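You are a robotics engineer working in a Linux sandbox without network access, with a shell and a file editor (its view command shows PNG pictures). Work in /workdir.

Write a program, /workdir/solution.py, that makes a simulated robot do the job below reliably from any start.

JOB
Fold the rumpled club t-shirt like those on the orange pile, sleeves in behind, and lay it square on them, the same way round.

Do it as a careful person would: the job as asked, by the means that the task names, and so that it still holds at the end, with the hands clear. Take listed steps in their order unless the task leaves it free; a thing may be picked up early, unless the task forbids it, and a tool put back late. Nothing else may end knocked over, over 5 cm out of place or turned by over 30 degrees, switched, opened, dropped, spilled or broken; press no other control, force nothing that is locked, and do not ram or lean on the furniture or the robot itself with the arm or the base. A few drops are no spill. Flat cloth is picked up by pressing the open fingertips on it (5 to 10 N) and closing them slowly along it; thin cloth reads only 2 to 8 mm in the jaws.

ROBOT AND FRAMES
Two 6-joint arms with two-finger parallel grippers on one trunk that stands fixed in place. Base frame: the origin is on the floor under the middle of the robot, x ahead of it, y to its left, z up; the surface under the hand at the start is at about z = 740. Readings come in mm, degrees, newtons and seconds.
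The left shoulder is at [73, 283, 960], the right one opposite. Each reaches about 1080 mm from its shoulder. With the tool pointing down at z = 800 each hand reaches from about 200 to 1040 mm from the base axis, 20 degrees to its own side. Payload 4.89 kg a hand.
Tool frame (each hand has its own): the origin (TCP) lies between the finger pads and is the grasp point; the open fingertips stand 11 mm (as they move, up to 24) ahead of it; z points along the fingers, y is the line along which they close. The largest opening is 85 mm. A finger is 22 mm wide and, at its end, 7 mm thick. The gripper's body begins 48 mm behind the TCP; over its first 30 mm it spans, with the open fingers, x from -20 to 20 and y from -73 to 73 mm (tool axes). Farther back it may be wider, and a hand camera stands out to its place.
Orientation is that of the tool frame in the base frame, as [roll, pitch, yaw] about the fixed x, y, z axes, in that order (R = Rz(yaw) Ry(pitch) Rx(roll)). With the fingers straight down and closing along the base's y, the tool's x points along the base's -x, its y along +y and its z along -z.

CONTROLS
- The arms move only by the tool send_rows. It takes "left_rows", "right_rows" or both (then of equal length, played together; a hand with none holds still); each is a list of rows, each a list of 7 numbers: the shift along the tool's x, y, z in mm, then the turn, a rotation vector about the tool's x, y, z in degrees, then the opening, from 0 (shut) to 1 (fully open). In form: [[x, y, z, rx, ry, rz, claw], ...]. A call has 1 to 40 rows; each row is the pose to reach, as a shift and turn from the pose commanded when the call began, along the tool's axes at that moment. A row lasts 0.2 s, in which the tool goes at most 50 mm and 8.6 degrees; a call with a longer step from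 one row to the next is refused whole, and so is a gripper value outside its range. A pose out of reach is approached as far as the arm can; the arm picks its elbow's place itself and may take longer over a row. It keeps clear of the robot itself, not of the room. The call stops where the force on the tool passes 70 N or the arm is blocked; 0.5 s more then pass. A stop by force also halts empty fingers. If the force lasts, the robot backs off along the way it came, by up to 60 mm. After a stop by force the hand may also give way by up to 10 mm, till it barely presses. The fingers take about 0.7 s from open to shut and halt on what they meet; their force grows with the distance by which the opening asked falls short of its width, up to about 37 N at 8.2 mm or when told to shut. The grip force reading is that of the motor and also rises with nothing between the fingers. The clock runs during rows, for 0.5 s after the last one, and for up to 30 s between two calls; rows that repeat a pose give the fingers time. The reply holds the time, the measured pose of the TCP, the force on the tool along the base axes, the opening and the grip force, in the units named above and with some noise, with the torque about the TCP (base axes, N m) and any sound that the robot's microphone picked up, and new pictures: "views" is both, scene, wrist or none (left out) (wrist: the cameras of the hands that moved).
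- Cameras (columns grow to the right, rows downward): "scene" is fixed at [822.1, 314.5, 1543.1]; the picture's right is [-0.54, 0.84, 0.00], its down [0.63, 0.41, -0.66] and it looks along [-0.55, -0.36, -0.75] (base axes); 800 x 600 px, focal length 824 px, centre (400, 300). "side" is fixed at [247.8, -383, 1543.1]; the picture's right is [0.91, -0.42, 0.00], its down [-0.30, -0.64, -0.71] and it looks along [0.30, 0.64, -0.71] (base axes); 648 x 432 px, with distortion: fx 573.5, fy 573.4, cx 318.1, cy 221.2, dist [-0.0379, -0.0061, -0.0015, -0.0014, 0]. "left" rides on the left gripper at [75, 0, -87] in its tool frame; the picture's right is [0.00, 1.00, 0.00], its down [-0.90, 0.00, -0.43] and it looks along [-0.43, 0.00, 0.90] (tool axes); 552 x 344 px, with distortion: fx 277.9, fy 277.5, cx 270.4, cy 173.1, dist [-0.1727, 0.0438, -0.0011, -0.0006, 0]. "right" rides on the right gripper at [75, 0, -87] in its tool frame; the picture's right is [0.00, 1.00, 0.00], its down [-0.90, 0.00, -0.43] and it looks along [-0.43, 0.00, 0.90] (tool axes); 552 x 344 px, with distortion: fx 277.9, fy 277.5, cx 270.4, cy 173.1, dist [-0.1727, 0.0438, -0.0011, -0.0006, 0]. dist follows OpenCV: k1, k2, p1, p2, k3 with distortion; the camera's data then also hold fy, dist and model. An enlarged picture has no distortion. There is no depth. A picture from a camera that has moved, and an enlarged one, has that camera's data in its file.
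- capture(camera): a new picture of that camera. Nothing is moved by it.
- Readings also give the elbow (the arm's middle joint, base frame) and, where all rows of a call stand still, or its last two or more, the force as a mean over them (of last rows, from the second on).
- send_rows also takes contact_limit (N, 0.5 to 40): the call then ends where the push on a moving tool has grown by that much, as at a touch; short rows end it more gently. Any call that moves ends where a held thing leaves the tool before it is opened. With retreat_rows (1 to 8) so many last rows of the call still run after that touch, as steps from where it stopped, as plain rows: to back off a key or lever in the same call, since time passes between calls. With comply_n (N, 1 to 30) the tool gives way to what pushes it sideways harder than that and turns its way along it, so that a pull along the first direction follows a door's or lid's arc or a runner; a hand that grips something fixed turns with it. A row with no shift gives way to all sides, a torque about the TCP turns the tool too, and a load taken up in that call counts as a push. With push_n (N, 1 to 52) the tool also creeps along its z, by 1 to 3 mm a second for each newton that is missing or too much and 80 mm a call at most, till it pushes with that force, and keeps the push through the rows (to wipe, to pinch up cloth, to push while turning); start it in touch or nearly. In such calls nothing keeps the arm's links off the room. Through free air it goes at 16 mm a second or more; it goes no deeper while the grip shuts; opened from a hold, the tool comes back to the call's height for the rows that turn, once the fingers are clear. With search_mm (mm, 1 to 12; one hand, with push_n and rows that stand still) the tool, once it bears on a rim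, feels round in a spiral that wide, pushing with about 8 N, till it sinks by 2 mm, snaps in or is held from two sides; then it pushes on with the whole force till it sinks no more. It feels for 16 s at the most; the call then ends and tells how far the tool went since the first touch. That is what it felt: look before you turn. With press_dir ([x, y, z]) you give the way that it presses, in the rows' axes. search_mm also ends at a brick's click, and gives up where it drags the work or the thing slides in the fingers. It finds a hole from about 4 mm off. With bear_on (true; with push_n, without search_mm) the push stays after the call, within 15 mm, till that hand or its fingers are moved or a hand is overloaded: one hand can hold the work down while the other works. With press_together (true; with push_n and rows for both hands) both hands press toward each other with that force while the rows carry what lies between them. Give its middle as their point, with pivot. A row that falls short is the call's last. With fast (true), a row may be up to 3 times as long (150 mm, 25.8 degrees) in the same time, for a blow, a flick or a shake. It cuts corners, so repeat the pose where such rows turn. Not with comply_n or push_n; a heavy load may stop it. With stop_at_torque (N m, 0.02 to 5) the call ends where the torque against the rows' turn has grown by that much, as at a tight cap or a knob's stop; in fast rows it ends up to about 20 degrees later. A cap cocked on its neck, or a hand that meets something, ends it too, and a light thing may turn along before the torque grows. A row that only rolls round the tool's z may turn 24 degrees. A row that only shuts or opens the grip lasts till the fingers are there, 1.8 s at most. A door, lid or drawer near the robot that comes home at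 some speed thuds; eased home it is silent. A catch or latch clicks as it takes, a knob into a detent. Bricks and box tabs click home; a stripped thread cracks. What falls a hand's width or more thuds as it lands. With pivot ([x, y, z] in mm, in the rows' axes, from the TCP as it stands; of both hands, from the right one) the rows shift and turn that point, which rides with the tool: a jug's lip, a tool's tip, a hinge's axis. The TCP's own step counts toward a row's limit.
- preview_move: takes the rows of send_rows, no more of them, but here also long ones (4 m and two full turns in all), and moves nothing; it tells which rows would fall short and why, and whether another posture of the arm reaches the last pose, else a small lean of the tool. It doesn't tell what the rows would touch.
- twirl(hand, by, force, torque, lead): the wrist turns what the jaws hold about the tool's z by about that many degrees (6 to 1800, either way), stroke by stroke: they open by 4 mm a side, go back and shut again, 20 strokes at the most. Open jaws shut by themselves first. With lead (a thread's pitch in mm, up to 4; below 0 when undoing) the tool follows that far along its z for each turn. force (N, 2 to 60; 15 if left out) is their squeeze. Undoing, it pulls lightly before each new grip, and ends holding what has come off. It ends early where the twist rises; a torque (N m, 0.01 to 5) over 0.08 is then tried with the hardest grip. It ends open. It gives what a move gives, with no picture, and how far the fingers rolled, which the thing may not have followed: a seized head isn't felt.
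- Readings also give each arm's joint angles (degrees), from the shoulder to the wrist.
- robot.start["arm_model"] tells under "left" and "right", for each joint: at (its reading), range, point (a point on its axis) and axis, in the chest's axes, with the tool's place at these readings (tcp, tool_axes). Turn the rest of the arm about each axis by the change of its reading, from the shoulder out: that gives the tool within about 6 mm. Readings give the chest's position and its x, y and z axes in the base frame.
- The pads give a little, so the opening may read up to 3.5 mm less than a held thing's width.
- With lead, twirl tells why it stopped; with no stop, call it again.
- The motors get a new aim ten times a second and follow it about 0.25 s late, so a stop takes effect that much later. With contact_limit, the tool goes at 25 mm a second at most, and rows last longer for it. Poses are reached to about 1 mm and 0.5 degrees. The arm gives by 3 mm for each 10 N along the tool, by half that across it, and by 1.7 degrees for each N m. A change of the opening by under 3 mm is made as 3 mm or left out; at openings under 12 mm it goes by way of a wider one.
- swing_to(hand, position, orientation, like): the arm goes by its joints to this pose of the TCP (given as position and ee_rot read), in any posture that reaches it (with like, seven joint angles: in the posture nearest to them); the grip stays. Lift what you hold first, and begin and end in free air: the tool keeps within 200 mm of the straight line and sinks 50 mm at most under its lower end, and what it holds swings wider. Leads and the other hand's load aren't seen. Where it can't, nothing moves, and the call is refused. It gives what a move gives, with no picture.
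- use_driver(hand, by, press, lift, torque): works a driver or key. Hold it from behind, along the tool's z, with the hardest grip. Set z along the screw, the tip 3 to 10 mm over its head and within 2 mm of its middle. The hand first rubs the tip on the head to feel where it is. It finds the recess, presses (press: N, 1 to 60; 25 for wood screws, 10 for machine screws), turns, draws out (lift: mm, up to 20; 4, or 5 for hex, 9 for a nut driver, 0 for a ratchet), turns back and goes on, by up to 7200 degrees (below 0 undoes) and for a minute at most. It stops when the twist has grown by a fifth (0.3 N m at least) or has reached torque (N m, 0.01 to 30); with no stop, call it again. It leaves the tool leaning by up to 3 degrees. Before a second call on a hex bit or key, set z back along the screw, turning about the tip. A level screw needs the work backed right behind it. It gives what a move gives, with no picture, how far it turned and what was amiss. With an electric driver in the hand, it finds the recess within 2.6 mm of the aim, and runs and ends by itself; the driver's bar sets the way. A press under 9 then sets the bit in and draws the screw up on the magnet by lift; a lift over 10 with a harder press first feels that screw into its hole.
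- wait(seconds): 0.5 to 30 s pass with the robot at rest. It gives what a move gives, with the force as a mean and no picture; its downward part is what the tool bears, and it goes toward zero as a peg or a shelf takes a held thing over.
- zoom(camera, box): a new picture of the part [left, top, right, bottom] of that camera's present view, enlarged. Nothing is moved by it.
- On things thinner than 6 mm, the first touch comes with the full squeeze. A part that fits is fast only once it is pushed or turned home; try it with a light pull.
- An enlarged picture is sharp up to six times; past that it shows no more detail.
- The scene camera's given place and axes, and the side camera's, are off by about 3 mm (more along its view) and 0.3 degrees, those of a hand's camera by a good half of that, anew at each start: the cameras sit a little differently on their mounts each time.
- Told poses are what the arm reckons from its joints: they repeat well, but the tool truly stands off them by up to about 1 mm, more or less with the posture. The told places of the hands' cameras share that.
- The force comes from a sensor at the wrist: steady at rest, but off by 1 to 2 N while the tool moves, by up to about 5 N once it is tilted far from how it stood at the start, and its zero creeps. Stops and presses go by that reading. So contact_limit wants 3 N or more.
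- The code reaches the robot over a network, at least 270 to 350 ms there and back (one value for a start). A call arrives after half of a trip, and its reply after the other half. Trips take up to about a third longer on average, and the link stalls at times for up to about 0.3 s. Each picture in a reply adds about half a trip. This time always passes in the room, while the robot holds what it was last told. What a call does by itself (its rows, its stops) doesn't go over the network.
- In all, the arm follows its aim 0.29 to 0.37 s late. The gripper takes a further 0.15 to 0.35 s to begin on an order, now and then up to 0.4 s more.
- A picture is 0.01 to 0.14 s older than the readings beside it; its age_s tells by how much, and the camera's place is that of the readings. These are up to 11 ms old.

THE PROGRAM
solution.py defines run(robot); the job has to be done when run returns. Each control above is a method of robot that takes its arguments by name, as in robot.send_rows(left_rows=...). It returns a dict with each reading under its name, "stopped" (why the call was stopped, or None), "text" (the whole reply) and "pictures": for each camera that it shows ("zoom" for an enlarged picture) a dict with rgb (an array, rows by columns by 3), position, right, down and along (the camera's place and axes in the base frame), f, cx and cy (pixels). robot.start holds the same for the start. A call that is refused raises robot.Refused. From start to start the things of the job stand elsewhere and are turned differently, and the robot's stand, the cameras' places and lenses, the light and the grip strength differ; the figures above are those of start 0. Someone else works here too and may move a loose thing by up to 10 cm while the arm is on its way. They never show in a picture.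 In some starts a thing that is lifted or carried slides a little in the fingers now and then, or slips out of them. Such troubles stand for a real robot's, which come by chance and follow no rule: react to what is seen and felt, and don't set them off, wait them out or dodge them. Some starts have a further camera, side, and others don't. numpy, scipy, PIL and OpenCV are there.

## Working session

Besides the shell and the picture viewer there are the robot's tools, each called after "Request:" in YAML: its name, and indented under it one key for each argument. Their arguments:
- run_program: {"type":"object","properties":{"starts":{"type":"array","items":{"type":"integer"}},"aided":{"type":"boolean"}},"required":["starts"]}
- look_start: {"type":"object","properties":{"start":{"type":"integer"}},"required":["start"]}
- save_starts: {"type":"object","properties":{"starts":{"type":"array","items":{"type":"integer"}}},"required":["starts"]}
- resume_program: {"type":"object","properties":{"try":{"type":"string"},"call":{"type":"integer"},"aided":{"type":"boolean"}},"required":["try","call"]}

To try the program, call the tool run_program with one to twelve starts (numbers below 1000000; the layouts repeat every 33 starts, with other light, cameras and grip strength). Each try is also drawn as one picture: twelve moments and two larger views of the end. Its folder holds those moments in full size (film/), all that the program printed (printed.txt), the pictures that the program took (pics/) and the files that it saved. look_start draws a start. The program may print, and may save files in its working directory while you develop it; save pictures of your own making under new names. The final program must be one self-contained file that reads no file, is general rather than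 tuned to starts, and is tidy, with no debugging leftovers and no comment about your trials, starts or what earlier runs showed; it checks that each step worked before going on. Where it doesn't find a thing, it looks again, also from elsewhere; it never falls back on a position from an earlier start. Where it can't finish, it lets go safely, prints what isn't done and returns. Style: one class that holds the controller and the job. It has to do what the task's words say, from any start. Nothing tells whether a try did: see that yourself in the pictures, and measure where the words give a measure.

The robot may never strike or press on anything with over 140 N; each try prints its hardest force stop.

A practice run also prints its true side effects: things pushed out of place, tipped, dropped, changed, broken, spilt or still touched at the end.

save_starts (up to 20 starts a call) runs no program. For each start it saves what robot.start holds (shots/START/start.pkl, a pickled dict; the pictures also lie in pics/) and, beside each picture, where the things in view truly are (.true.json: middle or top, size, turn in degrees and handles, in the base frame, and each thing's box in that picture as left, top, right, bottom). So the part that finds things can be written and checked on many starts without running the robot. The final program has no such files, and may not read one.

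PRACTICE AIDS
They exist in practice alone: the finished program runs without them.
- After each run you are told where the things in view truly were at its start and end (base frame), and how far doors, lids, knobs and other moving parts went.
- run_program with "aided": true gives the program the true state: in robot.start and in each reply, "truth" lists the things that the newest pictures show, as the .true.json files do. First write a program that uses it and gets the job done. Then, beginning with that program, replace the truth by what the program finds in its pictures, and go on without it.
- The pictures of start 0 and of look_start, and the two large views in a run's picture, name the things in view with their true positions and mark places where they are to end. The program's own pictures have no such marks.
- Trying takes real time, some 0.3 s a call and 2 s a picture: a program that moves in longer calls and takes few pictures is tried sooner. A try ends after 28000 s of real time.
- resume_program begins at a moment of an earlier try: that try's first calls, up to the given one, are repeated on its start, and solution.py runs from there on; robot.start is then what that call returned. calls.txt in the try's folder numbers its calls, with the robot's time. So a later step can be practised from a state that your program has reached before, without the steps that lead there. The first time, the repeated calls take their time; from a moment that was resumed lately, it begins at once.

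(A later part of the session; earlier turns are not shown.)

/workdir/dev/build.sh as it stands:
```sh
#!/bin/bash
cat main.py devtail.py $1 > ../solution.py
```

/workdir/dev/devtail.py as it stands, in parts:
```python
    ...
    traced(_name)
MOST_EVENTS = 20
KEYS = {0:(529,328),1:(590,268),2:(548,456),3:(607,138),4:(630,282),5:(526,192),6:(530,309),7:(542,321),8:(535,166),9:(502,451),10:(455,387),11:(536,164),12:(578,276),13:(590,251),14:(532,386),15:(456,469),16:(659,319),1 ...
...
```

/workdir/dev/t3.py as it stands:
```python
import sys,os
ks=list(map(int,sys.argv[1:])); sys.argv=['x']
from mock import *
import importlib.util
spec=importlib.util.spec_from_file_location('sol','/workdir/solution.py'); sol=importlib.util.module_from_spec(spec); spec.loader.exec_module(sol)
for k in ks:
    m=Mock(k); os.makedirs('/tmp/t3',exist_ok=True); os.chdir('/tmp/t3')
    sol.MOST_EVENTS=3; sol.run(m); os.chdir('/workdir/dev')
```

```bash
cd /workdir/dev; sed -n 760,1090p main.py
```

```text
        """Grips on the two ends of the edge that faces this way, best first."""
        ends = [sorted(tips, key=lambda grip: -(grip.tip / way / turn(slant)).real)[:2] for slant in (55, -55)]
        pairs = [sorted(pair, key=lambda grip: (grip.tip / complex(1, HANDS[self.lead])).real) for pair in product(*ends)]
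        return [{self.aid: near, self.lead: far} for near, far in pairs if abs(((far.tip - near.tip) / way).imag) > 240]

    def toss(self, shirt, way=None, length=410.0):
        """Opens the shirt by two tips, if possible those of the edge that faces this way; or draws it out by one."""
        tips = list(self.tips(shirt))
        choices = (self.edge_choices(tips, way) if way else []) + self.toss_choices(tips)
        grips = next(islice(filter(self.can_pinch, choices), min(self.troubles, 3), None), None)
        self.tries["toss"] += 1
        self.tries["hem"], self.frame = 0, None
        if grips is None:
            raise RuntimeError("no tip of the shirt is in reach")
        self.pinch(grips)
        if len(grips) == 2:
            self.hang_and_lay(length, 580, {"left": -90, "right": 90}, shake=True)
        else:
            self.draw_out(*grips)

    def draw_out(self, hand):
        """Lifts what one hand holds and lays it out in a line, away from the pile."""
        self.tries["hem"], self.frame = 0, None
        side, now = HANDS[self.lead], self.pose(hand)
        start = complex(self.place().real + 170, side * max(-150, (side * self.rim(self.pile).imag).max() + 120))
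        self.move({hand: [self.drawn_in(hand, make_pose(point_of(now), max(now[2], TABLE + 480), now[3]))]})
        for first, last in ((0, 420), (100, 460), (200, 500), (0, 320), (0, 220), (0, 120)):
            path = {hand: [make_pose(start + 1j * side * first, TABLE + 480, now[3]),
                           make_pose(start + 1j * side * last, TABLE + 40, now[3])]}
            if self.can_follow(path):
                break
        self.move(path)
        self.whereabouts = start + 1j * side * (first + last) / 2
        self.let_go({hand: 1j * side})

    def lift_off(self):
        """Takes the shirt off the pile by its middle and lays it on the table again."""
        patch = self.see_pile(self.pile.middle, self.pile_top)
        middle = patch.outline.mean() if patch else self.pile.middle
        spot = middle + 15 * complex(*self.rng.uniform(-1, 1, 2))
        self.pinch({self.aid: self.grip(spot + 25j * self.pile.axis, 1j * self.pile.axis, 50, 0j, self.pile_top + 40)})
        self.draw_out(self.aid)

    def hem_corners(self, shirt, run, turn_over):
        """Each hand's corner of the hem, with the ways along the hem and into the cloth."""
        line, corners = shirt.outline, {}
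        for hand, end in zip(("left", "right") if turn_over else ("right", "left"), (1, -1)):
            corner, onward = line[run[::end][[0, 22]]]
            along = unit(onward - corner)
            corners[hand] = corner, along, 1j * end * along
        return corners

    def spread_by_hem(self, corners):
        """Takes the hem's corners and lays the shirt out; False if the hands cannot."""
        grips = {hand: self.corner_grip(hand, *corner) for hand, corner in corners.items()}
        if not (unit(grips["left"].spot - grips["right"].spot).imag > -0.4 and self.can_pinch(grips)
                and self.lay_start(LENGTH - 20, HEM / 2 - 15, {"left": -90, "right": 90})):
            return False
        self.tries["hem"] += 1
        self.pinch(grips)
        self.hang_and_lay(LENGTH - 20, HEM, shake=self.tries["hem"] > 2)
        return True

    def corner_grip(self, hand, corner, along, inward):
        """A grip on a corner of the hem, swept from whichever side the hand can take it."""
        options = [self.grip(corner + 17 * along + 22 * inward, inward),
                   self.grip(corner + 22 * (along + inward), unit(along + inward)),
                   self.grip(corner + 22 * along + 17 * inward, along)]
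        return next((grip for grip in options if self.stance(hand, grip) is not None), options[0])

    def drag(self, shirt, way, distance):
        """Pulls the shirt along the table by the middle of its leading edge."""
        middle = point_of(np.argwhere(shirt.mask).mean(axis=0)) + shirt.view.corner
        ahead = self.edge(1j * (shirt.outline - middle) / way, 0)[0]
        self.pinch({self.lead: self.grip(middle + way * (ahead - 24), -way, 42)})
        self.move({self.lead: [self.shifted(self.lead, 10 * way, 10), self.shifted(self.lead, distance * way, 10)]}, 25)
        self.whereabouts += distance * way
        self.let_go({self.lead: way})

    # --------------------------------------------------------------- folding

    @staticmethod
    def flip(start, goal, lean, end_z, flatness=0.8, count=9):
        """Poses that turn the held cloth over like a page, onto the goal."""
        end = make_pose(goal, end_z, start[3], lean)
        angles = np.linspace(0, np.pi, count + 1)[1:]
        poses = start + np.outer((1 - np.cos(angles)) / 2, end - start)
        poses[:, 2] += flatness * abs(goal - point_of(start)) / 2 * np.sin(angles)
        poses[:, 4:6] = np.linspace(start[4:6], end[4:6], count + 1)[1:]
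        poses[:, 6] = 0
        return list(poses)

    def flap(self, shirt):
        """Grips on the hem and the sleeve of a side that still lies beyond its fold."""
        frame = self.frame
        local = (shirt.outline - frame.origin) / frame.axis
        sides = sorted((1, -1), key=lambda s: (1j * s * frame.axis).imag * HANDS[self.lead])
        for side, shoulder_taper in zip(sides, SHOULDER_TAPERS):
            parts = ((np.arange(28, 70, 5.0), 0, HEM / 2, self.pile.width / 2 - HEM_TAPER),
                     (np.arange(345, 400, 5.0), 370, SPAN / 2 - 25, self.pile.width / 2 - shoulder_taper))
            grips = []
            for stations, liked, full, fold in parts:
                out = self.edge(local if side > 0 else local.conj(), stations)
                best = (out - 0.3 * abs(stations - liked)).argmax()
                for aside in np.arange(out[best] - 20, fold + 14, -8):
                    grip = self.grip(frame.origin + frame.axis * complex(stations[best], side * aside),
                                     -1j * side * frame.axis, 36)
                    slack = 0.35 * max(0, full - out[best]) * (out[best] > HEM / 2)     # cloth hidden in a pleat
                    grip.goal = grip.spot + (2 * (aside - fold) + slack) * grip.sweep
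                    if self.stance(self.lead, grip) is not None:
                        grips.append(grip)
                        break
            if grips:
                return grips
        return []

    def fold_flap(self, flap):
        """Folds a side, with its sleeve, onto the shirt's back; only its first part if two hands cannot."""
        self.tries["flap"] += 1
        grips = dict(zip((self.lead, self.aid), flap))

        def flips(starts, leans):
            return {hand: self.flip(starts[hand], grip.goal, lean * grip.sweep, TABLE + 11)
                    for (hand, grip), lean in zip(grips.items(), leans)}

        def works(leans):
            return self.can_follow({hand: self.descents(stances)[hand] + path
                                    for hand, path in flips(stances, leans).items()})

        stances = len(grips) == 2 and self.stances(grips)
        leans = stances and next(filter(works, ((30, 30), (10, 30), (30, 10), (10, 10))), None)
        if not leans:
            grips, leans = {self.lead: flap[0]}, (30,)
        self.pinch(grips)
        self.move(flips({hand: self.pose(hand) for hand in grips}, leans))
        self.let_go(dict.fromkeys(grips, flap[0].sweep), 26)

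    def lies_in_frame(self, shirt):
        """Whether the middle of the shirt still lies where it was spread, back up."""
        frame = self.frame
        middle = np.arange(20, LENGTH - 50, 10.0)[:, None] + 1j * np.arange(-50, 51, 10.0)
        along = ((shirt.outline - frame.origin) / frame.axis).real
        return (shirt.logo is None and along.min() > -30 and along.max() < frame.length + 30
                and self.sample(shirt.view, shirt.mask, frame.origin + frame.axis * middle).mean() > 0.97)

    def fold_in_half(self, shirt, strip):
        """Turns the collar's half of the strip over onto the hem's half."""
        local = (shirt.outline - strip.middle) / strip.axis
        hem, collar = -strip.length / 2, local.real.max()
        grips, goals = {}, {}
        for hand, side in HANDS.items():
            aside = side * np.sign(strip.axis.real) * 77
            spot = self.edge(1j * local, -aside)[0] - 33
            grips[hand] = self.grip(strip.middle + strip.axis * complex(spot, aside), -strip.axis, 50)
            goals[hand] = strip.middle + strip.axis * complex(hem + collar - spot - 14, aside)
        for pull in np.arange(0, max(strip.middle.real - self.near_edge - 80, 1), 10) * strip.axis:
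            if self.reaches({hand: [make_pose(goal + pull, TABLE + 60, 0)] for hand, goal in goals.items()}, 2):
                break
        self.pinch(grips)
        if pull:
            self.move({hand: [self.shifted(hand, 10 * strip.axis, 14), self.shifted(hand, pull, 14)] for hand in HANDS}, 25)
        self.move({hand: self.flip(self.pose(hand), goals[hand] + pull, -10 * strip.axis, TABLE + 22, 0.6, 18)
                   for hand in HANDS})
        self.check_hold(HANDS)
        self.whereabouts = strip.middle + pull - strip.axis * strip.length / 4
        self.let_go(dict.fromkeys(HANDS, -strip.axis))

    def take_by_crease(self, shirt, packet):
        """Pinches both ends of the crease through all layers; returns how far along the packet they are held."""
        local = (shirt.outline - packet.middle) / packet.axis
        stations = np.arange(20, 45, 5.0) - packet.length / 2
        left, right = self.edge(local, stations).min(), -self.edge(local.conj(), stations).min()
        asides = (left + right) / 2 + np.array([1, -1]) * max((left - right) / 2 - 20, 74)
        crease = -self.edge(-1j * local, asides)
        held = crease.max() + 31 + 5 * self.tries["bite"]
        self.pinch({hand: self.grip(packet.middle + packet.axis * complex(held, aside), packet.axis,
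                                    held - crease.min() + 21) for hand, aside in zip(HANDS, asides)})
        if min(map(self.thickness, HANDS)) < 3.3 and self.tries["bite"] < 2:
            self.tries["bite"] += 1
            raise RuntimeError("the crease is not held through all its layers")
        return held

    def stack(self, shirt, packet):
        """Takes the folded shirt by its crease and lays it on the pile."""
        held = self.take_by_crease(shirt, packet)
        self.tries["stack"] += 1
        middle, way, half, yaws = self.held_pair()
        pile, top, hang = self.pile, self.pile_top, packet.length
        off = (middle - packet.middle) / packet.axis
        ahead = pile.axis * way / packet.axis

        def over_pile(along, height):
            return pile.middle + pile.axis * complex(along - 7, off.imag), top + height, ahead, -6

        for forward in range(140, -160, -20):
            peel = [(middle + 0.4 * forward * way, TABLE + 90, way, -6), (middle + forward * way, TABLE + 210, way, -6),
                    (middle + forward * way, top + hang + 30, way, -6)]
            if self.reaches(self.abreast(peel, half, yaws)):
                break
        self.move(self.abreast(peel + 3 * [over_pile(hang / 2 + 18, hang + 30)], half, yaws), 35)
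        self.check_hold(HANDS)
        self.move(self.abreast([over_pile(hang / 2 + 3, hang - 19), over_pile(held + 12, 30), over_pile(held - 6, 13)],
                               half, yaws), 25)
        self.let_go(dict.fromkeys(HANDS, -0.3 * pile.axis), 42)

    # --------------------------------------------------------------- the job

    def lies_square(self):
        """Whether the folded shirt lies on the pile, print up, edge to edge and the same way round."""
        pile, slack = self.pile, min(self.tries["stack"] - 1, 3)
        height = self.print_height(pile.middle, self.pile_top + 25)
        patch = self.see_pile(pile.middle, self.pile_top + 12)
        box = patch and self.as_packet(patch)
        if not box or height is None:
            return False
        local = (patch.outline - pile.middle) / pile.axis
        beyond = max(abs(local.real).max() - pile.length / 2, abs(local.imag).max() - pile.width / 2)
        larger = max(np.ptp(local.real) - pile.length, np.ptp(local.imag) - pile.width)
        return (8 < height - self.pile_top < 50 and beyond < 23 + slack and larger < 30 + slack
                and box.sticks_out < 13 + slack and abs(box.logo - pile.logo) < 28 + slack
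                and (box.axis / pile.axis).real > 0.99)

    def spread(self, shirt):
        """Takes the next step toward the shirt lying flat on its front, hem far; once it does, folds a side."""
        self.frame = None
        bodies = filter(None, (self.body(shirt, run) for run in self.straight_edges(shirt)))
        body = min(bodies, key=lambda found: found.flaw, default=None)
        stitched, face_up = self.stitched_edge(shirt), shirt.logo is not None
        flat = body and body.length > 0.8 * LENGTH and (body.flaw < 3 or np.isin(body.run, stitched).mean() > 0.5)
        hem_far, sideways = body and body.axis.real < -0.9, flat and abs(body.axis.imag) > 0.7
        to_edge = shirt.outline.real.min() - self.near_edge
        if to_edge < 12 and not sideways:
            overhang = max(0, LENGTH - body.length) if body else 60
            self.drag(shirt, -body.axis if hem_far else 1 + 0j, 36 - to_edge + overhang)
            return
        right_way = flat and hem_far and not face_up
        flaw = body.flaw if right_way and body.collar_out else np.inf
        hem = body.run if flat else stitched
        if flaw > 1 and hem is not None and self.tries["hem"] < (2 if right_way else 3):
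            for turn_over in (face_up,) if flat else (face_up, not face_up):
                if self.spread_by_hem(self.hem_corners(shirt, hem, turn_over)):
                    return
        if flaw < min(1.25 + 0.06 * self.tries["toss"], 1.8):
            self.frame = body
            self.tries.update(hem=0, flap=0, bite=0)
            self.fold_flap(self.flap(shirt))
        elif right_way:
            self.toss(shirt, -1)
        elif flat:
            self.toss(shirt, -1j * HANDS[self.lead], 410 if sideways else 470)
        else:
            self.toss(shirt)

    def advance(self):
        """Looks at the shirt and takes the next step; returns True when the job is done."""
        shirt = self.look()
        packet = shirt and self.frame and self.as_packet(shirt)
        if shirt is None and self.pile_bare:
            raise RuntimeError("the shirt is not in view")
        if shirt is None:
            self.lift_off()
        elif self.troubles > 2:
            self.toss(shirt)
        elif packet and packet.width < self.pile.width + 20:
            self.stack(shirt, packet)
            if self.lies_square():
                return True
            if self.reading["t"] > TIME_LIMIT - 300:
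                raise TimeoutError("it lies there, but not as neatly as the others")
            self.lift_off()
        elif self.frame and self.lies_in_frame(shirt):
            flap = self.flap(shirt)
            if flap and self.tries["flap"] < 7:
                self.fold_flap(flap)
            else:
                self.fold_in_half(shirt, self.fit_box(shirt.outline, self.frame.axis))
        else:
            self.spread(shirt)
        return False

    def put_down(self):
        """Lays what the hands still hold aloft back on the table."""
        holding = [hand for hand in HANDS if self.holds(hand) and self.pose(hand)[2] > TABLE + 80]
        if len(holding) == 1:
            other = next(hand for hand in HANDS if hand not in holding)
            self.play({other: [self.shifted(other, opening=40)] * 2})
            self.move({other: [self.drawn_in(other, self.shifted(other, 40j * HANDS[other], 60)), self.parked(other)]})
            self.draw_out(*holding)
        elif holding:
            _, _, half, yaws = self.held_pair()
            self.whereabouts = self.place() + 190
            self.move(self.abreast([(self.whereabouts - 100, TABLE + 480, 1, 0),
                                    (self.whereabouts + 100, TABLE + 40, 1, 0)], half, yaws))

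    def recover(self):
        """Frees the hands after a step went wrong, and takes them clear."""
        for step in (self.put_down, lambda: self.let_go(dict.fromkeys(HANDS, 0j), 45),
                     lambda: self.move({hand: [self.parked(hand)] for hand in HANDS})):
            with suppress(RuntimeError, self.robot.Refused):
                step()

    def work(self):
        try:
            self.survey()
            while self.reading["t"] < TIME_LIMIT:
                try:
                    if self.advance():
                        print("The shirt lies folded on the pile.")
                        return
                    self.troubles = 0
                except (RuntimeError, self.robot.Refused) as trouble:
                    print(f"Trying again: {trouble}.")
                    self.troubles += 1
                    self.recover()
                    if self.troubles > 8:
                        raise
            raise TimeoutError("time ran out")
        except (RuntimeError, TimeoutError, self.robot.Refused) as trouble:
            print(f"Not done: the shirt is not folded neatly on the pile ({trouble}).")


def run(robot):
    ShirtFolder(robot).work()
```

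```bash
cd /workdir/dev; cp main.py main_v6.py; ./build.sh; python3 t3.py 0 2>&1 | tail -5; (timeout 500 python3 mock.py 0 15 2>&1 | tail -30); cat ev.sh; cat pr.py | head -60
```

```text
0 toss toss toss
The shirt lies folded on the pile.
0 place (300+134j) t 227 previews 56 lean 30 ['toss 730', 'hem 787', 'flap lr 3', 'flap lr 3', 'half 666', 'stack']
The shirt lies folded on the pile.
15 place (493+366j) t 311 previews 71 lean 35 ['toss 893', 'hem 920', 'drag 60', 'flap l 3', 'flap l 3', 'flap l 3', 'flap l 3', 'half 660', 'stack']
#!/bin/bash
r=$1; shift
for k in "$@"; do echo == $k; grep -E "EVENT|LOOK|  body" ../runs/${r}_start$k/log.txt | sed -E 's/\[\{.*//; s/np.complex128\([^)]*\)/L/; s/, \([^)]*\)\)/, L)/' | cut -c1-110 | awk '{printf "%s ", $0; if ($0 ~ /EVENT/) print ""}' | sed -E 's/\[[0-9]+ [0-9]+\]//g; s/ +/ /g; s/EVENT/>/' | awk '/^ LOOK/{printf "\n"} {printf "%s",$0}'| cut -c1-200; echo; done
import sys,re
from t6 import *
# pr.py run starts : strip / packet / end profiles
def prof(F,l,st): return ' '.join(f'{a:3.0f}/{b:3.0f}' for a,b in zip(F.edge(l,st),F.edge(l.conj(),st)))
def endview(d):
    v=SimpleNamespace(corner=d['corner'],image=np.ascontiguousarray(d['image']),eye=d['eye'],seen=np.unpackbits(d['seen'])[:d['shape'][0]*d['shape'][1]].reshape(d['shape'])>0)
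    red,green,blue=cv2.split(cv2.GaussianBlur(v.image.astype(np.float32),(0,0),1))
    v.orange=(blue<0.45*red)&(green<0.72*red)&(red>30)
    return v
if __name__=='__main__':
 for run in sys.argv[1].split(','):
  ks=sys.argv[2].split(',') if len(sys.argv)>2 else sorted((f.split('start')[1] for f in glob.glob(f'../runs/{run}_start*')),key=int)
  for k in ks:
    lf=f'../runs/{run}_start{k}/log.txt'
    if not os.path.exists(lf): continue
    n=None; nf=0
    for l in open(lf):
        if 'LOOK' in l: n=int(re.search(r'LOOK (\d+)',l).group(1))
        if 'EVENT fold_flap' in l: nf+=1
        if 'EVENT fold_in_half' in l:
            d=load(lf.replace('log.txt',f'v{n:02d}_shirt.png')); F,g=folder(d,int(k)); fr=d['frame']
            print(run,k,f'strip({nf})',prof(F,(g.outline-fr.origin)/fr.axis,[20,120,180,240,300,360,420])); nf=0
            try:
                d=load(lf.replace('log.txt',f'v{n+1:02d}_shirt.png')); F,g=folder(d,int(k)); b=F.as_packet(g)
                print('        packet ',prof(F,(g.outline-b.middle)/b.axis,[-90,-40,0,40,70,90]),'L',round(b.length),'W',round(b.width),'logo',np.round((b.logo-b.middle)/b.axis))
            except Exception as e: print('        packet  none')
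        if 'EVENT square' in l:
            d=load(lf.replace('log.txt',f'v{n+3:02d}_end.png')); g=min(F.garments(endview(d)),key=lambda g:abs(g.middle-d['pile'].middle)); p=d['pile']; b=F.as_packet(g)
            lo=(g.outline-p.middle)/p.axis
            print('        end    ',prof(F,lo,[-90,-40,0,40,70,90]),'x',round(lo.real.min()),round(lo.real.max()),'y',round(lo.imag.min()),round(lo.imag.max()),f'pile {p.length:.0f}x{p.width:.0f}',b and f'out {b.sticks_out:.0f} logo {np.round((b.logo-p.logo)/p.axis)} ang {heading(b.axis/p.axis):.1f}',l.split()[-1])
```

```bash
cd /workdir/dev; sed -i 's/^MOST_EVENTS = 20/MOST_EVENTS = 30/' devtail.py; ./build.sh; tail -20 ../solution.py
```

```text
    setattr(Dev, name, method)


for _name in ("toss", "drag", "fold_flap", "fold_in_half", "stack", "draw_out", "lift_off"):
    traced(_name)
MOST_EVENTS = 30
KEYS = {0:(529,328),1:(590,268),2:(548,456),3:(607,138),4:(630,282),5:(526,192),6:(530,309),7:(542,321),8:(535,166),9:(502,451),10:(455,387),11:(536,164),12:(578,276),13:(590,251),14:(532,386),15:(456,469),16:(659,319),17:(601,428),18:(495,548),19:(622,249)}
Runner = Dev


def run(robot):
    p = robot.start["left_position"]
    d = Runner(robot)
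    d.k = min(KEYS, key=lambda k: abs(KEYS[k][0]-p[0]) + abs(KEYS[k][1]-p[1]))
    try:
        d.work()
    except KeyboardInterrupt:
        pass
    finally:
        print(d.k, " ".join(e.replace("spread_by_", "").replace("fold_", "") for e in d.events))
```

Request:
run_program:
  starts: [134,142,147,180,150,133,136,139,144,146,148,149]
  aided: true

```text
start 134: the program ran to its end; ended at 325 s after 258 calls; force stops 0; side effects: none; picture: runs/019_start134/film.png
truly, at the start (base frame, mm): orange t-shirt middle [665.0, 166.0, 770.0], its own corners (two of the hem, then the upper outer ends) [[584.0, 167.0, 742.0], [661.0, 135.0, 745.0], [674.0, 80.0, 741.0], [589.0, 239.0, 741.0]], the middle of its top edge [766.0, 166.0, 749.0], 18% lying open; folded orange t-shirt middle [682.0, -155.0, 771.0], turned -85.0 degrees; folded orange t-shirt middle [694.0, -147.0, 750.0], turned -87.0 degrees
truly, at the end (base frame, mm): orange t-shirt middle [673.0, -152.0, 793.0], its own corners (two of the hem, then the upper outer ends) [[815.0, -108.0, 777.0], [802.0, -207.0, 793.0], [703.0, -105.0, 796.0], [688.0, -192.0, 793.0]], the middle of its top edge [774.0, -123.0, 789.0], 29% lying open; folded orange t-shirt middle [682.0, -155.0, 771.0], turned -85.0 degrees; folded orange t-shirt middle [694.0, -147.0, 750.0], turned -87.0 degrees
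The shirt lies folded on the pile.
2 toss hem flap flap flap flap in_half stack square True

start 142: the program ran to its end; ended at 320 s after 266 calls; force stops 0; side effects: none; picture: runs/019_start142/film.png
truly, at the start (base frame, mm): orange t-shirt middle [630.0, 278.0, 770.0], its own corners (two of the hem, then the upper outer ends) [[551.0, 289.0, 742.0], [623.0, 248.0, 745.0], [629.0, 191.0, 741.0], [565.0, 360.0, 741.0]], the middle of its top edge [731.0, 265.0, 749.0], 17% lying open; folded orange t-shirt middle [566.0, -214.0, 771.0], turned -93.0 degrees; folded orange t-shirt middle [575.0, -214.0, 750.0], turned -96.0 degrees
truly, at the end (base frame, mm): orange t-shirt middle [566.0, -217.0, 793.0], its own corners (two of the hem, then the upper outer ends) [[697.0, -180.0, 786.0], [669.0, -270.0, 797.0], [582.0, -180.0, 802.0], [570.0, -269.0, 797.0]], the middle of its top edge [683.0, -207.0, 787.0], 27% lying open; folded orange t-shirt middle [566.0, -214.0, 771.0], turned -93.0 degrees; folded orange t-shirt middle [575.0, -214.0, 750.0], turned -96.0 degrees
The shirt lies folded on the pile.
10 toss hem hem flap flap flap in_half stack square True

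start 147: the program ran to its end; ended at 1017 s after 768 calls; force stops 0; side effects: none; picture: runs/019_start147/film.png
truly, at the start (base frame, mm): orange t-shirt middle [771.0, 313.0, 770.0], its own corners (two of the hem, then the upper outer ends) [[691.0, 304.0, 742.0], [771.0, 282.0, 745.0], [791.0, 229.0, 741.0], [687.0, 376.0, 741.0]], the middle of its top edge [872.0, 327.0, 749.0], 18% lying open; folded orange t-shirt middle [696.0, -17.0, 771.0], turned -66.0 degrees; folded orange t-shirt middle [704.0, -8.0, 750.0], turned -68.0 degrees
truly, at the end (base frame, mm): orange t-shirt middle [735.0, 359.0, 749.0], its own corners (two of the hem, then the upper outer ends) [[963.0, 380.0, 755.0], [920.0, 311.0, 754.0], [662.0, 319.0, 752.0], [623.0, 482.0, 741.0]], the middle of its top edge [511.0, 311.0, 744.0], 57% lying open; folded orange t-shirt middle [696.0, -17.0, 771.0], turned -66.0 degrees; folded orange t-shirt middle [704.0, -8.0, 750.0], turned -68.0 degrees
Trying again: there is no place in reach to lay the shirt out.
18 toss toss draw_out hem toss_side draw_out toss toss hem TROUBLE there is no place in reach to lay the shirt out hem drag toss hem drag flap flap flap flap in_half stack square False lift_off draw_out toss hem drag flap flap flap

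start 180: the program ran to its end; ended at 1081 s after 759 calls; force stops 0; side effects: none; picture: runs/019_start180/film.png
truly, at the start (base frame, mm): orange t-shirt middle [771.0, 313.0, 770.0], its own corners (two of the hem, then the upper outer ends) [[691.0, 304.0, 742.0], [771.0, 283.0, 745.0], [791.0, 230.0, 741.0], [686.0, 376.0, 741.0]], the middle of its top edge [872.0, 327.0, 749.0], 18% lying open; folded orange t-shirt middle [696.0, -17.0, 771.0], turned -66.0 degrees; folded orange t-shirt middle [704.0, -8.0, 750.0], turned -68.0 degrees
truly, at the end (base frame, mm): orange t-shirt middle [742.0, 362.0, 749.0], its own corners (two of the hem, then the upper outer ends) [[612.0, 179.0, 744.0], [456.0, 347.0, 751.0], [697.0, 529.0, 756.0], [799.0, 281.0, 757.0]], the middle of its top edge [893.0, 504.0, 741.0], 63% lying open; folded orange t-shirt middle [696.0, -17.0, 771.0], turned -66.0 degrees; folded orange t-shirt middle [704.0, -8.0, 750.0], turned -68.0 degrees
Trying again: the crease is not held through all its layers.
Trying again: the right hand holds no cloth.
10 toss toss toss toss draw_out toss hem drag hem drag flap flap flap toss hem drag flap flap flap in_half stack TROUBLE the crease is not held through all its layers stack TROUBLE the right hand holds no cloth stack square False lift_off draw_out toss toss

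start 150: the program ran to its end; ended at 1193 s after 913 calls; force stops 0; side effects: none; picture: runs/019_start150/film.png
truly, at the start (base frame, mm): orange t-shirt middle [640.0, 340.0, 770.0], its own corners (two of the hem, then the upper outer ends) [[566.0, 371.0, 742.0], [625.0, 312.0, 745.0], [616.0, 257.0, 741.0], [598.0, 436.0, 741.0]], the middle of its top edge [735.0, 301.0, 749.0], 18% lying open; folded orange t-shirt middle [704.0, 29.0, 771.0], turned -66.0 degrees; folded orange t-shirt middle [711.0, 37.0, 750.0], turned -68.0 degrees
truly, at the end (base frame, mm): orange t-shirt middle [617.0, 433.0, 746.0], its own corners (two of the hem, then the upper outer ends) [[873.0, 576.0, 742.0], [856.0, 379.0, 753.0], [480.0, 395.0, 753.0], [516.0, 582.0, 741.0]], the middle of its top edge [400.0, 394.0, 744.0], 72% lying open; folded orange t-shirt middle [704.0, 29.0, 771.0], turned -66.0 degrees; folded orange t-shirt middle [711.0, 37.0, 750.0], turned -68.0 degrees
Trying again: stopped in row 32 (right hand): the held thing left the tool; the commanded pose is now the measured one.
18 toss hem toss hem flap flap flap flap in_half toss toss toss toss_side toss toss_side drag toss drag toss_side toss toss_side TROUBLE stopped in row 32 (right hand): the held thing left the tool; the commanded pose is now the measured one draw_out toss toss drag toss_side hem flap flap

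start 133: the program ran to its end; ended at 255 s after 206 calls; force stops 0; side effects: none; picture: runs/019_start133/film.png
truly, at the start (base frame, mm): orange t-shirt middle [534.0, 68.0, 770.0], its own corners (two of the hem, then the upper outer ends) [[454.0, 78.0, 742.0], [526.0, 38.0, 745.0], [533.0, -19.0, 741.0], [467.0, 149.0, 741.0]], the middle of its top edge [635.0, 57.0, 749.0], 18% lying open; folded orange t-shirt middle [477.0, -376.0, 771.0], turned -89.0 degrees; folded orange t-shirt middle [486.0, -372.0, 750.0], turned -91.0 degrees
truly, at the end (base frame, mm): orange t-shirt middle [468.0, -373.0, 793.0], its own corners (two of the hem, then the upper outer ends) [[593.0, -335.0, 790.0], [591.0, -412.0, 786.0], [511.0, -311.0, 795.0], [489.0, -430.0, 791.0]], the middle of its top edge [582.0, -360.0, 790.0], 26% lying open; folded orange t-shirt middle [477.0, -376.0, 771.0], turned -89.0 degrees; folded orange t-shirt middle [486.0, -372.0, 750.0], turned -91.0 degrees
The shirt lies folded on the pile.
12 toss hem flap flap in_half stack square True

start 136: the program ran to its end; ended at 271 s after 209 calls; force stops 0; side effects: none; picture: runs/019_start136/film.png
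truly, at the start (base frame, mm): orange t-shirt middle [645.0, 58.0, 770.0], its own corners (two of the hem, then the upper outer ends) [[579.0, 104.0, 742.0], [624.0, 35.0, 745.0], [604.0, -18.0, 741.0], [623.0, 161.0, 741.0]], the middle of its top edge [729.0, 1.0, 749.0], 18% lying open; folded orange t-shirt middle [527.0, -395.0, 771.0], turned -82.0 degrees; folded orange t-shirt middle [539.0, -384.0, 750.0], turned -85.0 degrees
truly, at the end (base frame, mm): orange t-shirt middle [523.0, -388.0, 794.0], its own corners (two of the hem, then the upper outer ends) [[653.0, -333.0, 788.0], [662.0, -425.0, 793.0], [548.0, -323.0, 799.0], [507.0, -411.0, 794.0]], the middle of its top edge [627.0, -354.0, 793.0], 27% lying open; folded orange t-shirt middle [527.0, -395.0, 771.0], turned -82.0 degrees; folded orange t-shirt middle [539.0, -384.0, 750.0], turned -85.0 degrees
The shirt lies folded on the pile.
12 toss hem flap flap in_half stack square True

start 139: the program ran to its end; ended at 255 s after 207 calls; force stops 0; side effects: none; picture: runs/019_start139/film.png
truly, at the start (base frame, mm): orange t-shirt middle [518.0, -10.0, 770.0], its own corners (two of the hem, then the upper outer ends) [[446.0, 25.0, 742.0], [502.0, -36.0, 745.0], [490.0, -91.0, 741.0], [482.0, 88.0, 741.0]], the middle of its top edge [610.0, -54.0, 749.0], 18% lying open; folded orange t-shirt middle [457.0, -344.0, 771.0], turned -68.0 degrees; folded orange t-shirt middle [465.0, -334.0, 750.0], turned -70.0 degrees
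truly, at the end (base frame, mm): orange t-shirt middle [455.0, -342.0, 794.0], its own corners (two of the hem, then the upper outer ends) [[558.0, -255.0, 785.0], [581.0, -326.0, 790.0], [467.0, -275.0, 797.0], [509.0, -391.0, 792.0]], the middle of its top edge [553.0, -285.0, 790.0], 25% lying open; folded orange t-shirt middle [457.0, -345.0, 771.0], turned -68.0 degrees; folded orange t-shirt middle [465.0, -334.0, 750.0], turned -70.0 degrees
The shirt lies folded on the pile.
1 toss hem flap flap in_half stack square True

start 144: the program ran to its end; ended at 291 s after 235 calls; force stops 0; side effects: none; picture: runs/019_start144/film.png
truly, at the start (base frame, mm): orange t-shirt middle [429.0, 67.0, 770.0], its own corners (two of the hem, then the upper outer ends) [[366.0, 118.0, 742.0], [407.0, 45.0, 745.0], [383.0, -6.0, 741.0], [414.0, 171.0, 741.0]], the middle of its top edge [509.0, 5.0, 749.0], 18% lying open; folded orange t-shirt middle [541.0, -295.0, 771.0], turned -88.0 degrees; folded orange t-shirt middle [550.0, -289.0, 750.0], turned -91.0 degrees
truly, at the end (base frame, mm): orange t-shirt middle [536.0, -289.0, 795.0], its own corners (two of the hem, then the upper outer ends) [[650.0, -235.0, 788.0], [661.0, -336.0, 782.0], [530.0, -259.0, 799.0], [535.0, -290.0, 793.0]], the middle of its top edge [654.0, -275.0, 788.0], 27% lying open; folded orange t-shirt middle [541.0, -295.0, 771.0], turned -88.0 degrees
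The shirt lies folded on the pile.
4 toss hem hem flap flap in_half stack square True

start 146: the program ran to its end; ended at 256 s after 207 calls; force stops 0; side effects: none; picture: runs/019_start146/film.png
truly, at the start (base frame, mm): orange t-shirt middle [614.0, 192.0, 770.0], its own corners (two of the hem, then the upper outer ends) [[542.0, 227.0, 742.0], [598.0, 166.0, 745.0], [586.0, 110.0, 741.0], [577.0, 290.0, 741.0]], the middle of its top edge [707.0, 149.0, 749.0], 18% lying open; folded orange t-shirt middle [671.0, -288.0, 771.0], turned -95.0 degrees; folded orange t-shirt middle [680.0, -290.0, 750.0], turned -97.0 degrees
truly, at the end (base frame, mm): orange t-shirt middle [668.0, -283.0, 794.0], its own corners (two of the hem, then the upper outer ends) [[808.0, -256.0, 791.0], [792.0, -344.0, 788.0], [718.0, -225.0, 800.0], [667.0, -323.0, 798.0]], the middle of its top edge [783.0, -289.0, 794.0], 26% lying open; folded orange t-shirt middle [671.0, -288.0, 771.0], turned -95.0 degrees; folded orange t-shirt middle [680.0, -290.0, 750.0], turned -97.0 degrees
The shirt lies folded on the pile.
10 toss hem flap flap in_half stack square True

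start 148: the program ran to its end; ended at 255 s after 206 calls; force stops 0; side effects: none; picture: runs/019_start148/film.png
truly, at the start (base frame, mm): orange t-shirt middle [542.0, -8.0, 770.0], its own corners (two of the hem, then the upper outer ends) [[471.0, 32.0, 742.0], [523.0, -33.0, 745.0], [508.0, -87.0, 741.0], [510.0, 93.0, 741.0]], the middle of its top edge [631.0, -56.0, 749.0], 17% lying open; folded orange t-shirt middle [361.0, -287.0, 771.0], turned -90.0 degrees; folded orange t-shirt middle [370.0, -284.0, 750.0], turned -93.0 degrees
truly, at the end (base frame, mm): orange t-shirt middle [354.0, -285.0, 795.0], its own corners (two of the hem, then the upper outer ends) [[482.0, -250.0, 783.0], [455.0, -332.0, 793.0], [405.0, -240.0, 804.0], [370.0, -331.0, 796.0]], the middle of its top edge [471.0, -271.0, 798.0], 27% lying open; folded orange t-shirt middle [361.0, -287.0, 771.0], turned -90.0 degrees; folded orange t-shirt middle [370.0, -284.0, 750.0], turned -93.0 degrees
The shirt lies folded on the pile.
6 toss hem flap flap in_half stack square True

start 149: the program ran to its end; ended at 267 s after 208 calls; force stops 0; side effects: none; picture: runs/019_start149/film.png
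truly, at the start (base frame, mm): orange t-shirt middle [620.0, 114.0, 770.0], its own corners (two of the hem, then the upper outer ends) [[541.0, 127.0, 742.0], [612.0, 84.0, 745.0], [616.0, 28.0, 741.0], [557.0, 197.0, 741.0]], the middle of its top edge [721.0, 99.0, 749.0], 17% lying open; folded orange t-shirt middle [504.0, -303.0, 771.0], turned -103.0 degrees; folded orange t-shirt middle [514.0, -305.0, 750.0], turned -106.0 degrees
truly, at the end (base frame, mm): orange t-shirt middle [503.0, -301.0, 793.0], its own corners (two of the hem, then the upper outer ends) [[624.0, -307.0, 787.0], [589.0, -378.0, 798.0], [550.0, -276.0, 797.0], [532.0, -352.0, 790.0]], the middle of its top edge [617.0, -323.0, 791.0], 26% lying open; folded orange t-shirt middle [504.0, -303.0, 771.0], turned -103.0 degrees; folded orange t-shirt middle [514.0, -305.0, 750.0], turned -106.0 degrees
The shirt lies folded on the pile.
17 toss hem flap flap in_half stack square True
```

```bash
cd /workdir/dev; ./ev.sh 019 147 180 150; python3 pr.py 019
```

```text
== 147

 LOOK 4 (31075, True, None) body None packet None edge 195 > toss 
 LOOK 5 (33305, True, None) body None packet None edge 243 > toss  > draw_out 
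 LOOK 6 (38276, True, None) body None packet None edge 157 > hem 
 LOOK 7 (164165, False, None) body (1.74, 461, 109, True) packet None edge -11 > toss_side  > draw_out 
 LOOK 8 (68577, True, None) body None packet None edge 119 > toss 
 LOOK 9 (88557, True, None) body None packet None edge 220 > toss 
 LOOK 10 (62552, True, None) body None packet None edge 251 > hem  > TROUBLE there is no place in reach to lay the shirt out 
 LOOK 11 (63249, True, None) body None packet None edge 245 > hem 
 LOOK 12 (132869, True, None) body None packet None edge -28 > drag 
 LOOK 13 (133563, True, None) body None packet None edge 77 > toss 
 LOOK 14 (129410, True, L) body (5.93, 411, -27, False) packet None edge 53 > hem 
 LOOK 15 (159756, True, None) body (1.07, 487, -179, True) packet None edge -6 > drag 
 LOOK 16 (160487, True, None) body (1.58, 486, -179, True) packet None edge 16 > fold_flap 
 LOOK 17 (149830, True, None) body None packet None edge 17 > fold_flap 
 LOOK 18 (124352, True, None) body None packet None edge 19 > fold_flap 
 LOOK 19 (113238, True, None) body None packet None edge 20 > fold_flap 
 LOOK 20 (86296, True, None) body None packet None edge 20 > fold_in_half 
 LOOK 21 (48969, True, L) body None packet (239, 217, 7) edge 103 > stack  > square False  > lift_off  > draw_out 
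 LOOK 25 (30752, True, None) body None packet None edge 85 > toss 
 LOOK 26 (67937, True, L) body None packet None edge 209 > hem 
 LOOK 27 (154385, True, None) body (1.47, 463, -176, True) packet None edge 1 > drag 
 LOOK 28 (153281, True, None) body (1.38, 473, -175, True) packet None edge 42 > fold_flap 
 LOOK 29 (141327, True, None) body None packet None edge 43 > fold_flap 
 LOOK 30 (116574, True, None) body None packet None edge 43 > fold_flap 
 LOOK 31 (103629, True, None) body None packet None edge 47 

== 180

 LOOK 4 (31724, True, None) body None packet None edge 194 > toss 
 LOOK 5 (43812, True, None) body None packet None edge 266 > toss 
 LOOK 6 (85202, True, None) body None packet None edge 192 > toss 
 LOOK 7 (73504, True, None) body None packet None edge 193 > toss  > draw_out 
 LOOK 8 (50195, True, None) body None packet None edge 139 > toss 
 LOOK 9 (118830, False, None) body None packet None edge 133 > hem 
 LOOK 10 (145323, True, L) body None packet None edge -4 > drag 
 LOOK 11 (147914, True, L) body None packet None edge 63 > hem 
 LOOK 12 (157505, True, None) body (1.26, 470, -177, True) packet None edge 7 > drag 
 LOOK 13 (160530, True, None) body (1.29, 469, -177, True) packet None edge 44 > fold_flap 
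 LOOK 14 (148328, True, None) body None packet None edge 45 > fold_flap 
 LOOK 15 (129893, True, None) body None packet None edge 46 > fold_flap 
 LOOK 16 (117906, True, None) body None packet None edge 46 > toss 
 LOOK 17 (139790, True, L) body (3.66, 437, -11, False) packet None edge 20 > hem 
 LOOK 18 (171774, True, None) body (0.62, 488, -177, True) packet None edge 6 > drag 
 LOOK 19 (169918, True, None) body (0.64, 487, -177, True) packet None edge 24 > fold_flap 
 LOOK 20 (121335, True, None) body None packet None edge 25 > fold_flap 
 LOOK 21 (106282, True, None) body None packet None edge 27 > fold_flap 
 LOOK 22 (81329, True, None) body None packet None edge 27 > fold_in_half 
 LOOK 23 (46661, True, L) body None packet (237, 202, 6) edge 96 > stack  > TROUBLE the crease is not held through all its layers 
 LOOK 24 (45057, True, L) body None packet (228, 204, 6) edge 119 > stack  > TROUBLE the right hand holds no cloth 
 LOOK 25 (44171, True, L) body None packet (222, 204, 5) edge 134 > stack  > square False  > lift_off  > draw_out 
 LOOK 29 (31487, True, L) body None packet None edge 77 > toss 
 LOOK 30 (61028, True, L) body None packet None edge 184 > toss 
 LOOK 31 (116131, True, None) body None packet None edge -3 

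== 150

 LOOK 4 (31788, True, None) body None packet None edge 185 > toss 
 LOOK 5 (87683, True, None) body (12.51, 275, -92, False) packet None edge 123 > hem 
 LOOK 6 (153805, True, None) body None packet None edge 29 > toss 
 LOOK 7 (131965, True, None) body (8.12, 352, 0, False) packet None edge 134 > hem 
 LOOK 8 (164986, True, None) body (0.85, 473, -177, True) packet None edge 43 > fold_flap 
 LOOK 9 (152503, True, None) body None packet None edge 43 > fold_flap 
 LOOK 10 (132112, True, None) body None packet None edge 43 > fold_flap 
 LOOK 11 (113359, True, None) body None packet None edge 49 > fold_flap 
 LOOK 12 (92168, True, None) body None packet None edge 46 > fold_in_half 
 LOOK 13 (48948, True, L) body None packet (236, 222, 3) edge 101 > toss 
 LOOK 14 (81821, True, None) body None packet None edge 115 > toss 
 LOOK 15 (108521, True, L) body None packet None edge 162 > toss 
 LOOK 16 (146158, True, None) body (3.89, 422, -97, True) packet None edge -5 > toss_side 
 LOOK 17 (140116, True, None) body None packet None edge 144 > toss 
 LOOK 18 (172939, False, None) body (0.91, 476, -98, True) packet None edge -9 > toss_side 
 LOOK 19 (128085, True, None) body None packet None edge -21 > drag 
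 LOOK 20 (138042, True, None) body None packet None edge 47 > toss 
 LOOK 21 (163612, True, L) body (1.56, 463, -178, True) packet None edge 2 > drag 
 LOOK 22 (166080, True, L) body (1.09, 473, -177, True) packet None edge 40 > toss_side 
 LOOK 23 (151683, False, L) body None packet None edge 48 > toss 
 LOOK 24 (169642, False, None) body (1.13, 471, -104, True) packet None edge -16 > toss_side  > TROUBLE stopped in row 32 (right hand): the held thing left the tool; the commanded pose is no  > draw_o
 LOOK 25 (72648, True, None) body None packet None edge 72 > toss 
 LOOK 26 (100236, True, L) body None packet None edge 180 > toss 
 LOOK 27 (136983, True, None) body (4.01, 428, -178, False) packet None edge 12 > drag 
 LOOK 28 (140483, True, None) body (3.3, 433, 14, False) packet None edge 63 > toss_side 
 LOOK 29 (171946, False, None) body (1.69, 460, 103, True) packet None edge 34 > hem 
 LOOK 30 (175847, True, None) body (0.64, 493, -179, True) packet None edge 25 > fold_flap 
 LOOK 31 (157673, True, None) body None packet None edge 25 > fold_flap 
 LOOK 32 (132146, True, None) body None packet None edge 23 

019 133 strip(2)  88/ 94  89/ 97  87/ 93  85/ 92  84/ 90  86/ 88  82/ 85
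        packet   90/ 94  95/ 95  95/ 95  95/ 95  94/ 94  95/ 95 L 240 W 190 logo (-56+1j)
        end      95/ 90  99/ 97 103/100 106/101 108/101 109/102 x -121 124 y -103 109 pile 230x204 out 5 logo (-3-1j) ang 0.8 True
019 134 strip(4)  97/ 98 106/100 103/ 99  98/ 97  96/ 91  92/ 84  86/ 77
        packet  105/102 104/105 103/104 101/102 102/100  97/100 L 238 W 207 logo (-62+25j)
        end     109/102 112/105 116/107 118/111 118/113 106/113 x -117 137 y -113 119 pile 231x205 out 6 logo (-6+18j) ang -1.7 True
019 136 strip(2)  99/ 92  96/ 92  94/ 94  92/ 92  90/ 90  93/ 85  90/ 82
        packet   96/ 96  96/ 98  99/ 98 100/ 98  98/ 99  96/ 99 L 240 W 196 logo (-56+10j)
        end      96/ 90 104/ 98 113/100 116/100 115/100 108/102 x -113 132 y -102 116 pile 230x204 out 4 logo (2+9j) ang 1.5 True
019 139 strip(2)  89/ 97  87/ 92  85/ 90  81/ 86  77/ 84  80/ 81  71/ 79
        packet   87/ 89  89/ 90  91/ 92  93/ 93  94/ 93  94/ 94 L 230 W 183 logo (-49+7j)
        end      94/ 90  98/ 98 100/101 106/100 110/ 99 113/ 95 x -114 131 y -101 113 pile 231x205 out 6 logo (11+1j) ang 2.6 True
019 142 strip(3)  88/102  91/108  92/106  92/ 99  90/ 91  88/ 84  80/ 78
        packet   98/104 102/101 102/101  99/ 99  97/ 98  96/ 96 L 228 W 200 logo (-50+3j)
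        end      93/103  99/107 102/109 103/110 104/110 106/110 x -113 132 y -111 106 pile 230x204 out 4 logo (7-6j) ang 0.5 True
019 144 strip(2)  96/ 97  98/ 93  97/ 91  97/ 91  96/ 89  95/ 88  91/ 82
        packet   98/101 101/100 100/101 102/101 101/100 100/100 L 234 W 201 logo (-58+2j)
        end      99/ 97 108/ 98 111/100 115/100 115/ 99 114/ 99 x -116 127 y -101 115 pile 231x205 out 5 logo (-4-4j) ang 2.0 True
019 146 strip(2) 100/ 92  97/ 92  92/ 88  89/ 86  88/ 84  87/ 80  84/ 81
        packet   89/ 93  95/ 94  98/ 97  97/ 96  96/ 97  96/ 99 L 238 W 194 logo (-59+1j)
        end      94/ 90 100/ 98 104/100 108/ 99 108/101 107/102 x -115 134 y -103 108 pile 230x204 out 4 logo (-4+0j) ang 0.7 True
019 147 strip(4)  79/ 96  92/104  89/ 98  88/ 92  86/ 87  87/ 83  77/ 79
        packet  104/100 111/107 110/115 107/113 103/ 94  99/ 85 L 239 W 217 logo (-72+20j)
        end     111/ 91 113/107 116/113 119/112 123/117 124/113 x -113 128 y -117 124 pile 227x202 out 7 logo (-13+17j) ang -0.7 False
019 148 strip(2)  96/ 98  98/ 96  98/ 93  98/ 90  99/ 87  99/ 83  98/ 77
        packet   94/ 98 100/ 98  99/ 99  99/ 99  98/ 99  98/ 99 L 236 W 198 logo (-63+7j)
        end      97/ 95 104/ 98 108/103 110/104 111/103  99/101 x -118 124 y -104 111 pile 229x203 out 3 logo (-7+2j) ang 0.6 True
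019 149 strip(2)  99/ 91  99/ 94  97/ 93  94/ 91  91/ 89  92/ 86  89/ 85
        packet   92/ 96  98/ 97  99/ 98  97/ 97  96/ 96  95/ 97 L 237 W 195 logo (-58+13j)
        end      98/ 94 101/ 98 106/102 110/100 111/104 112/102 x -115 127 y -104 112 pile 230x204 out 7 logo (3+10j) ang 1.5 True
019 150 strip(4) 100/100 109/107 105/105 100/ 98  96/ 90  91/ 84  82/ 72
        packet  113/107 113/115 112/112 108/108 104/103 101/ 98 L 236 W 222 logo (-61+14j)
019 180 strip(6)  93/106  80/110  74/106  67/101  68/ 95  62/ 92  60/ 83
        packet   90/ 97 100/100 103/ 99 103/102 101/104 100/105 L 237 W 202 logo (-88+4j)
        end      92/ 91  98/ 97 107/100 111/ 99 111/ 98 111/ 91 x -113 144 y -100 111 pile 226x201 out 13 logo (17-13j) ang 4.3 False
```

```bash
cd /workdir/dev; python3 vs.py 019 134,142,133,136,139,144,146,148,149 end 5 380 190
```

```text
(no output)
```

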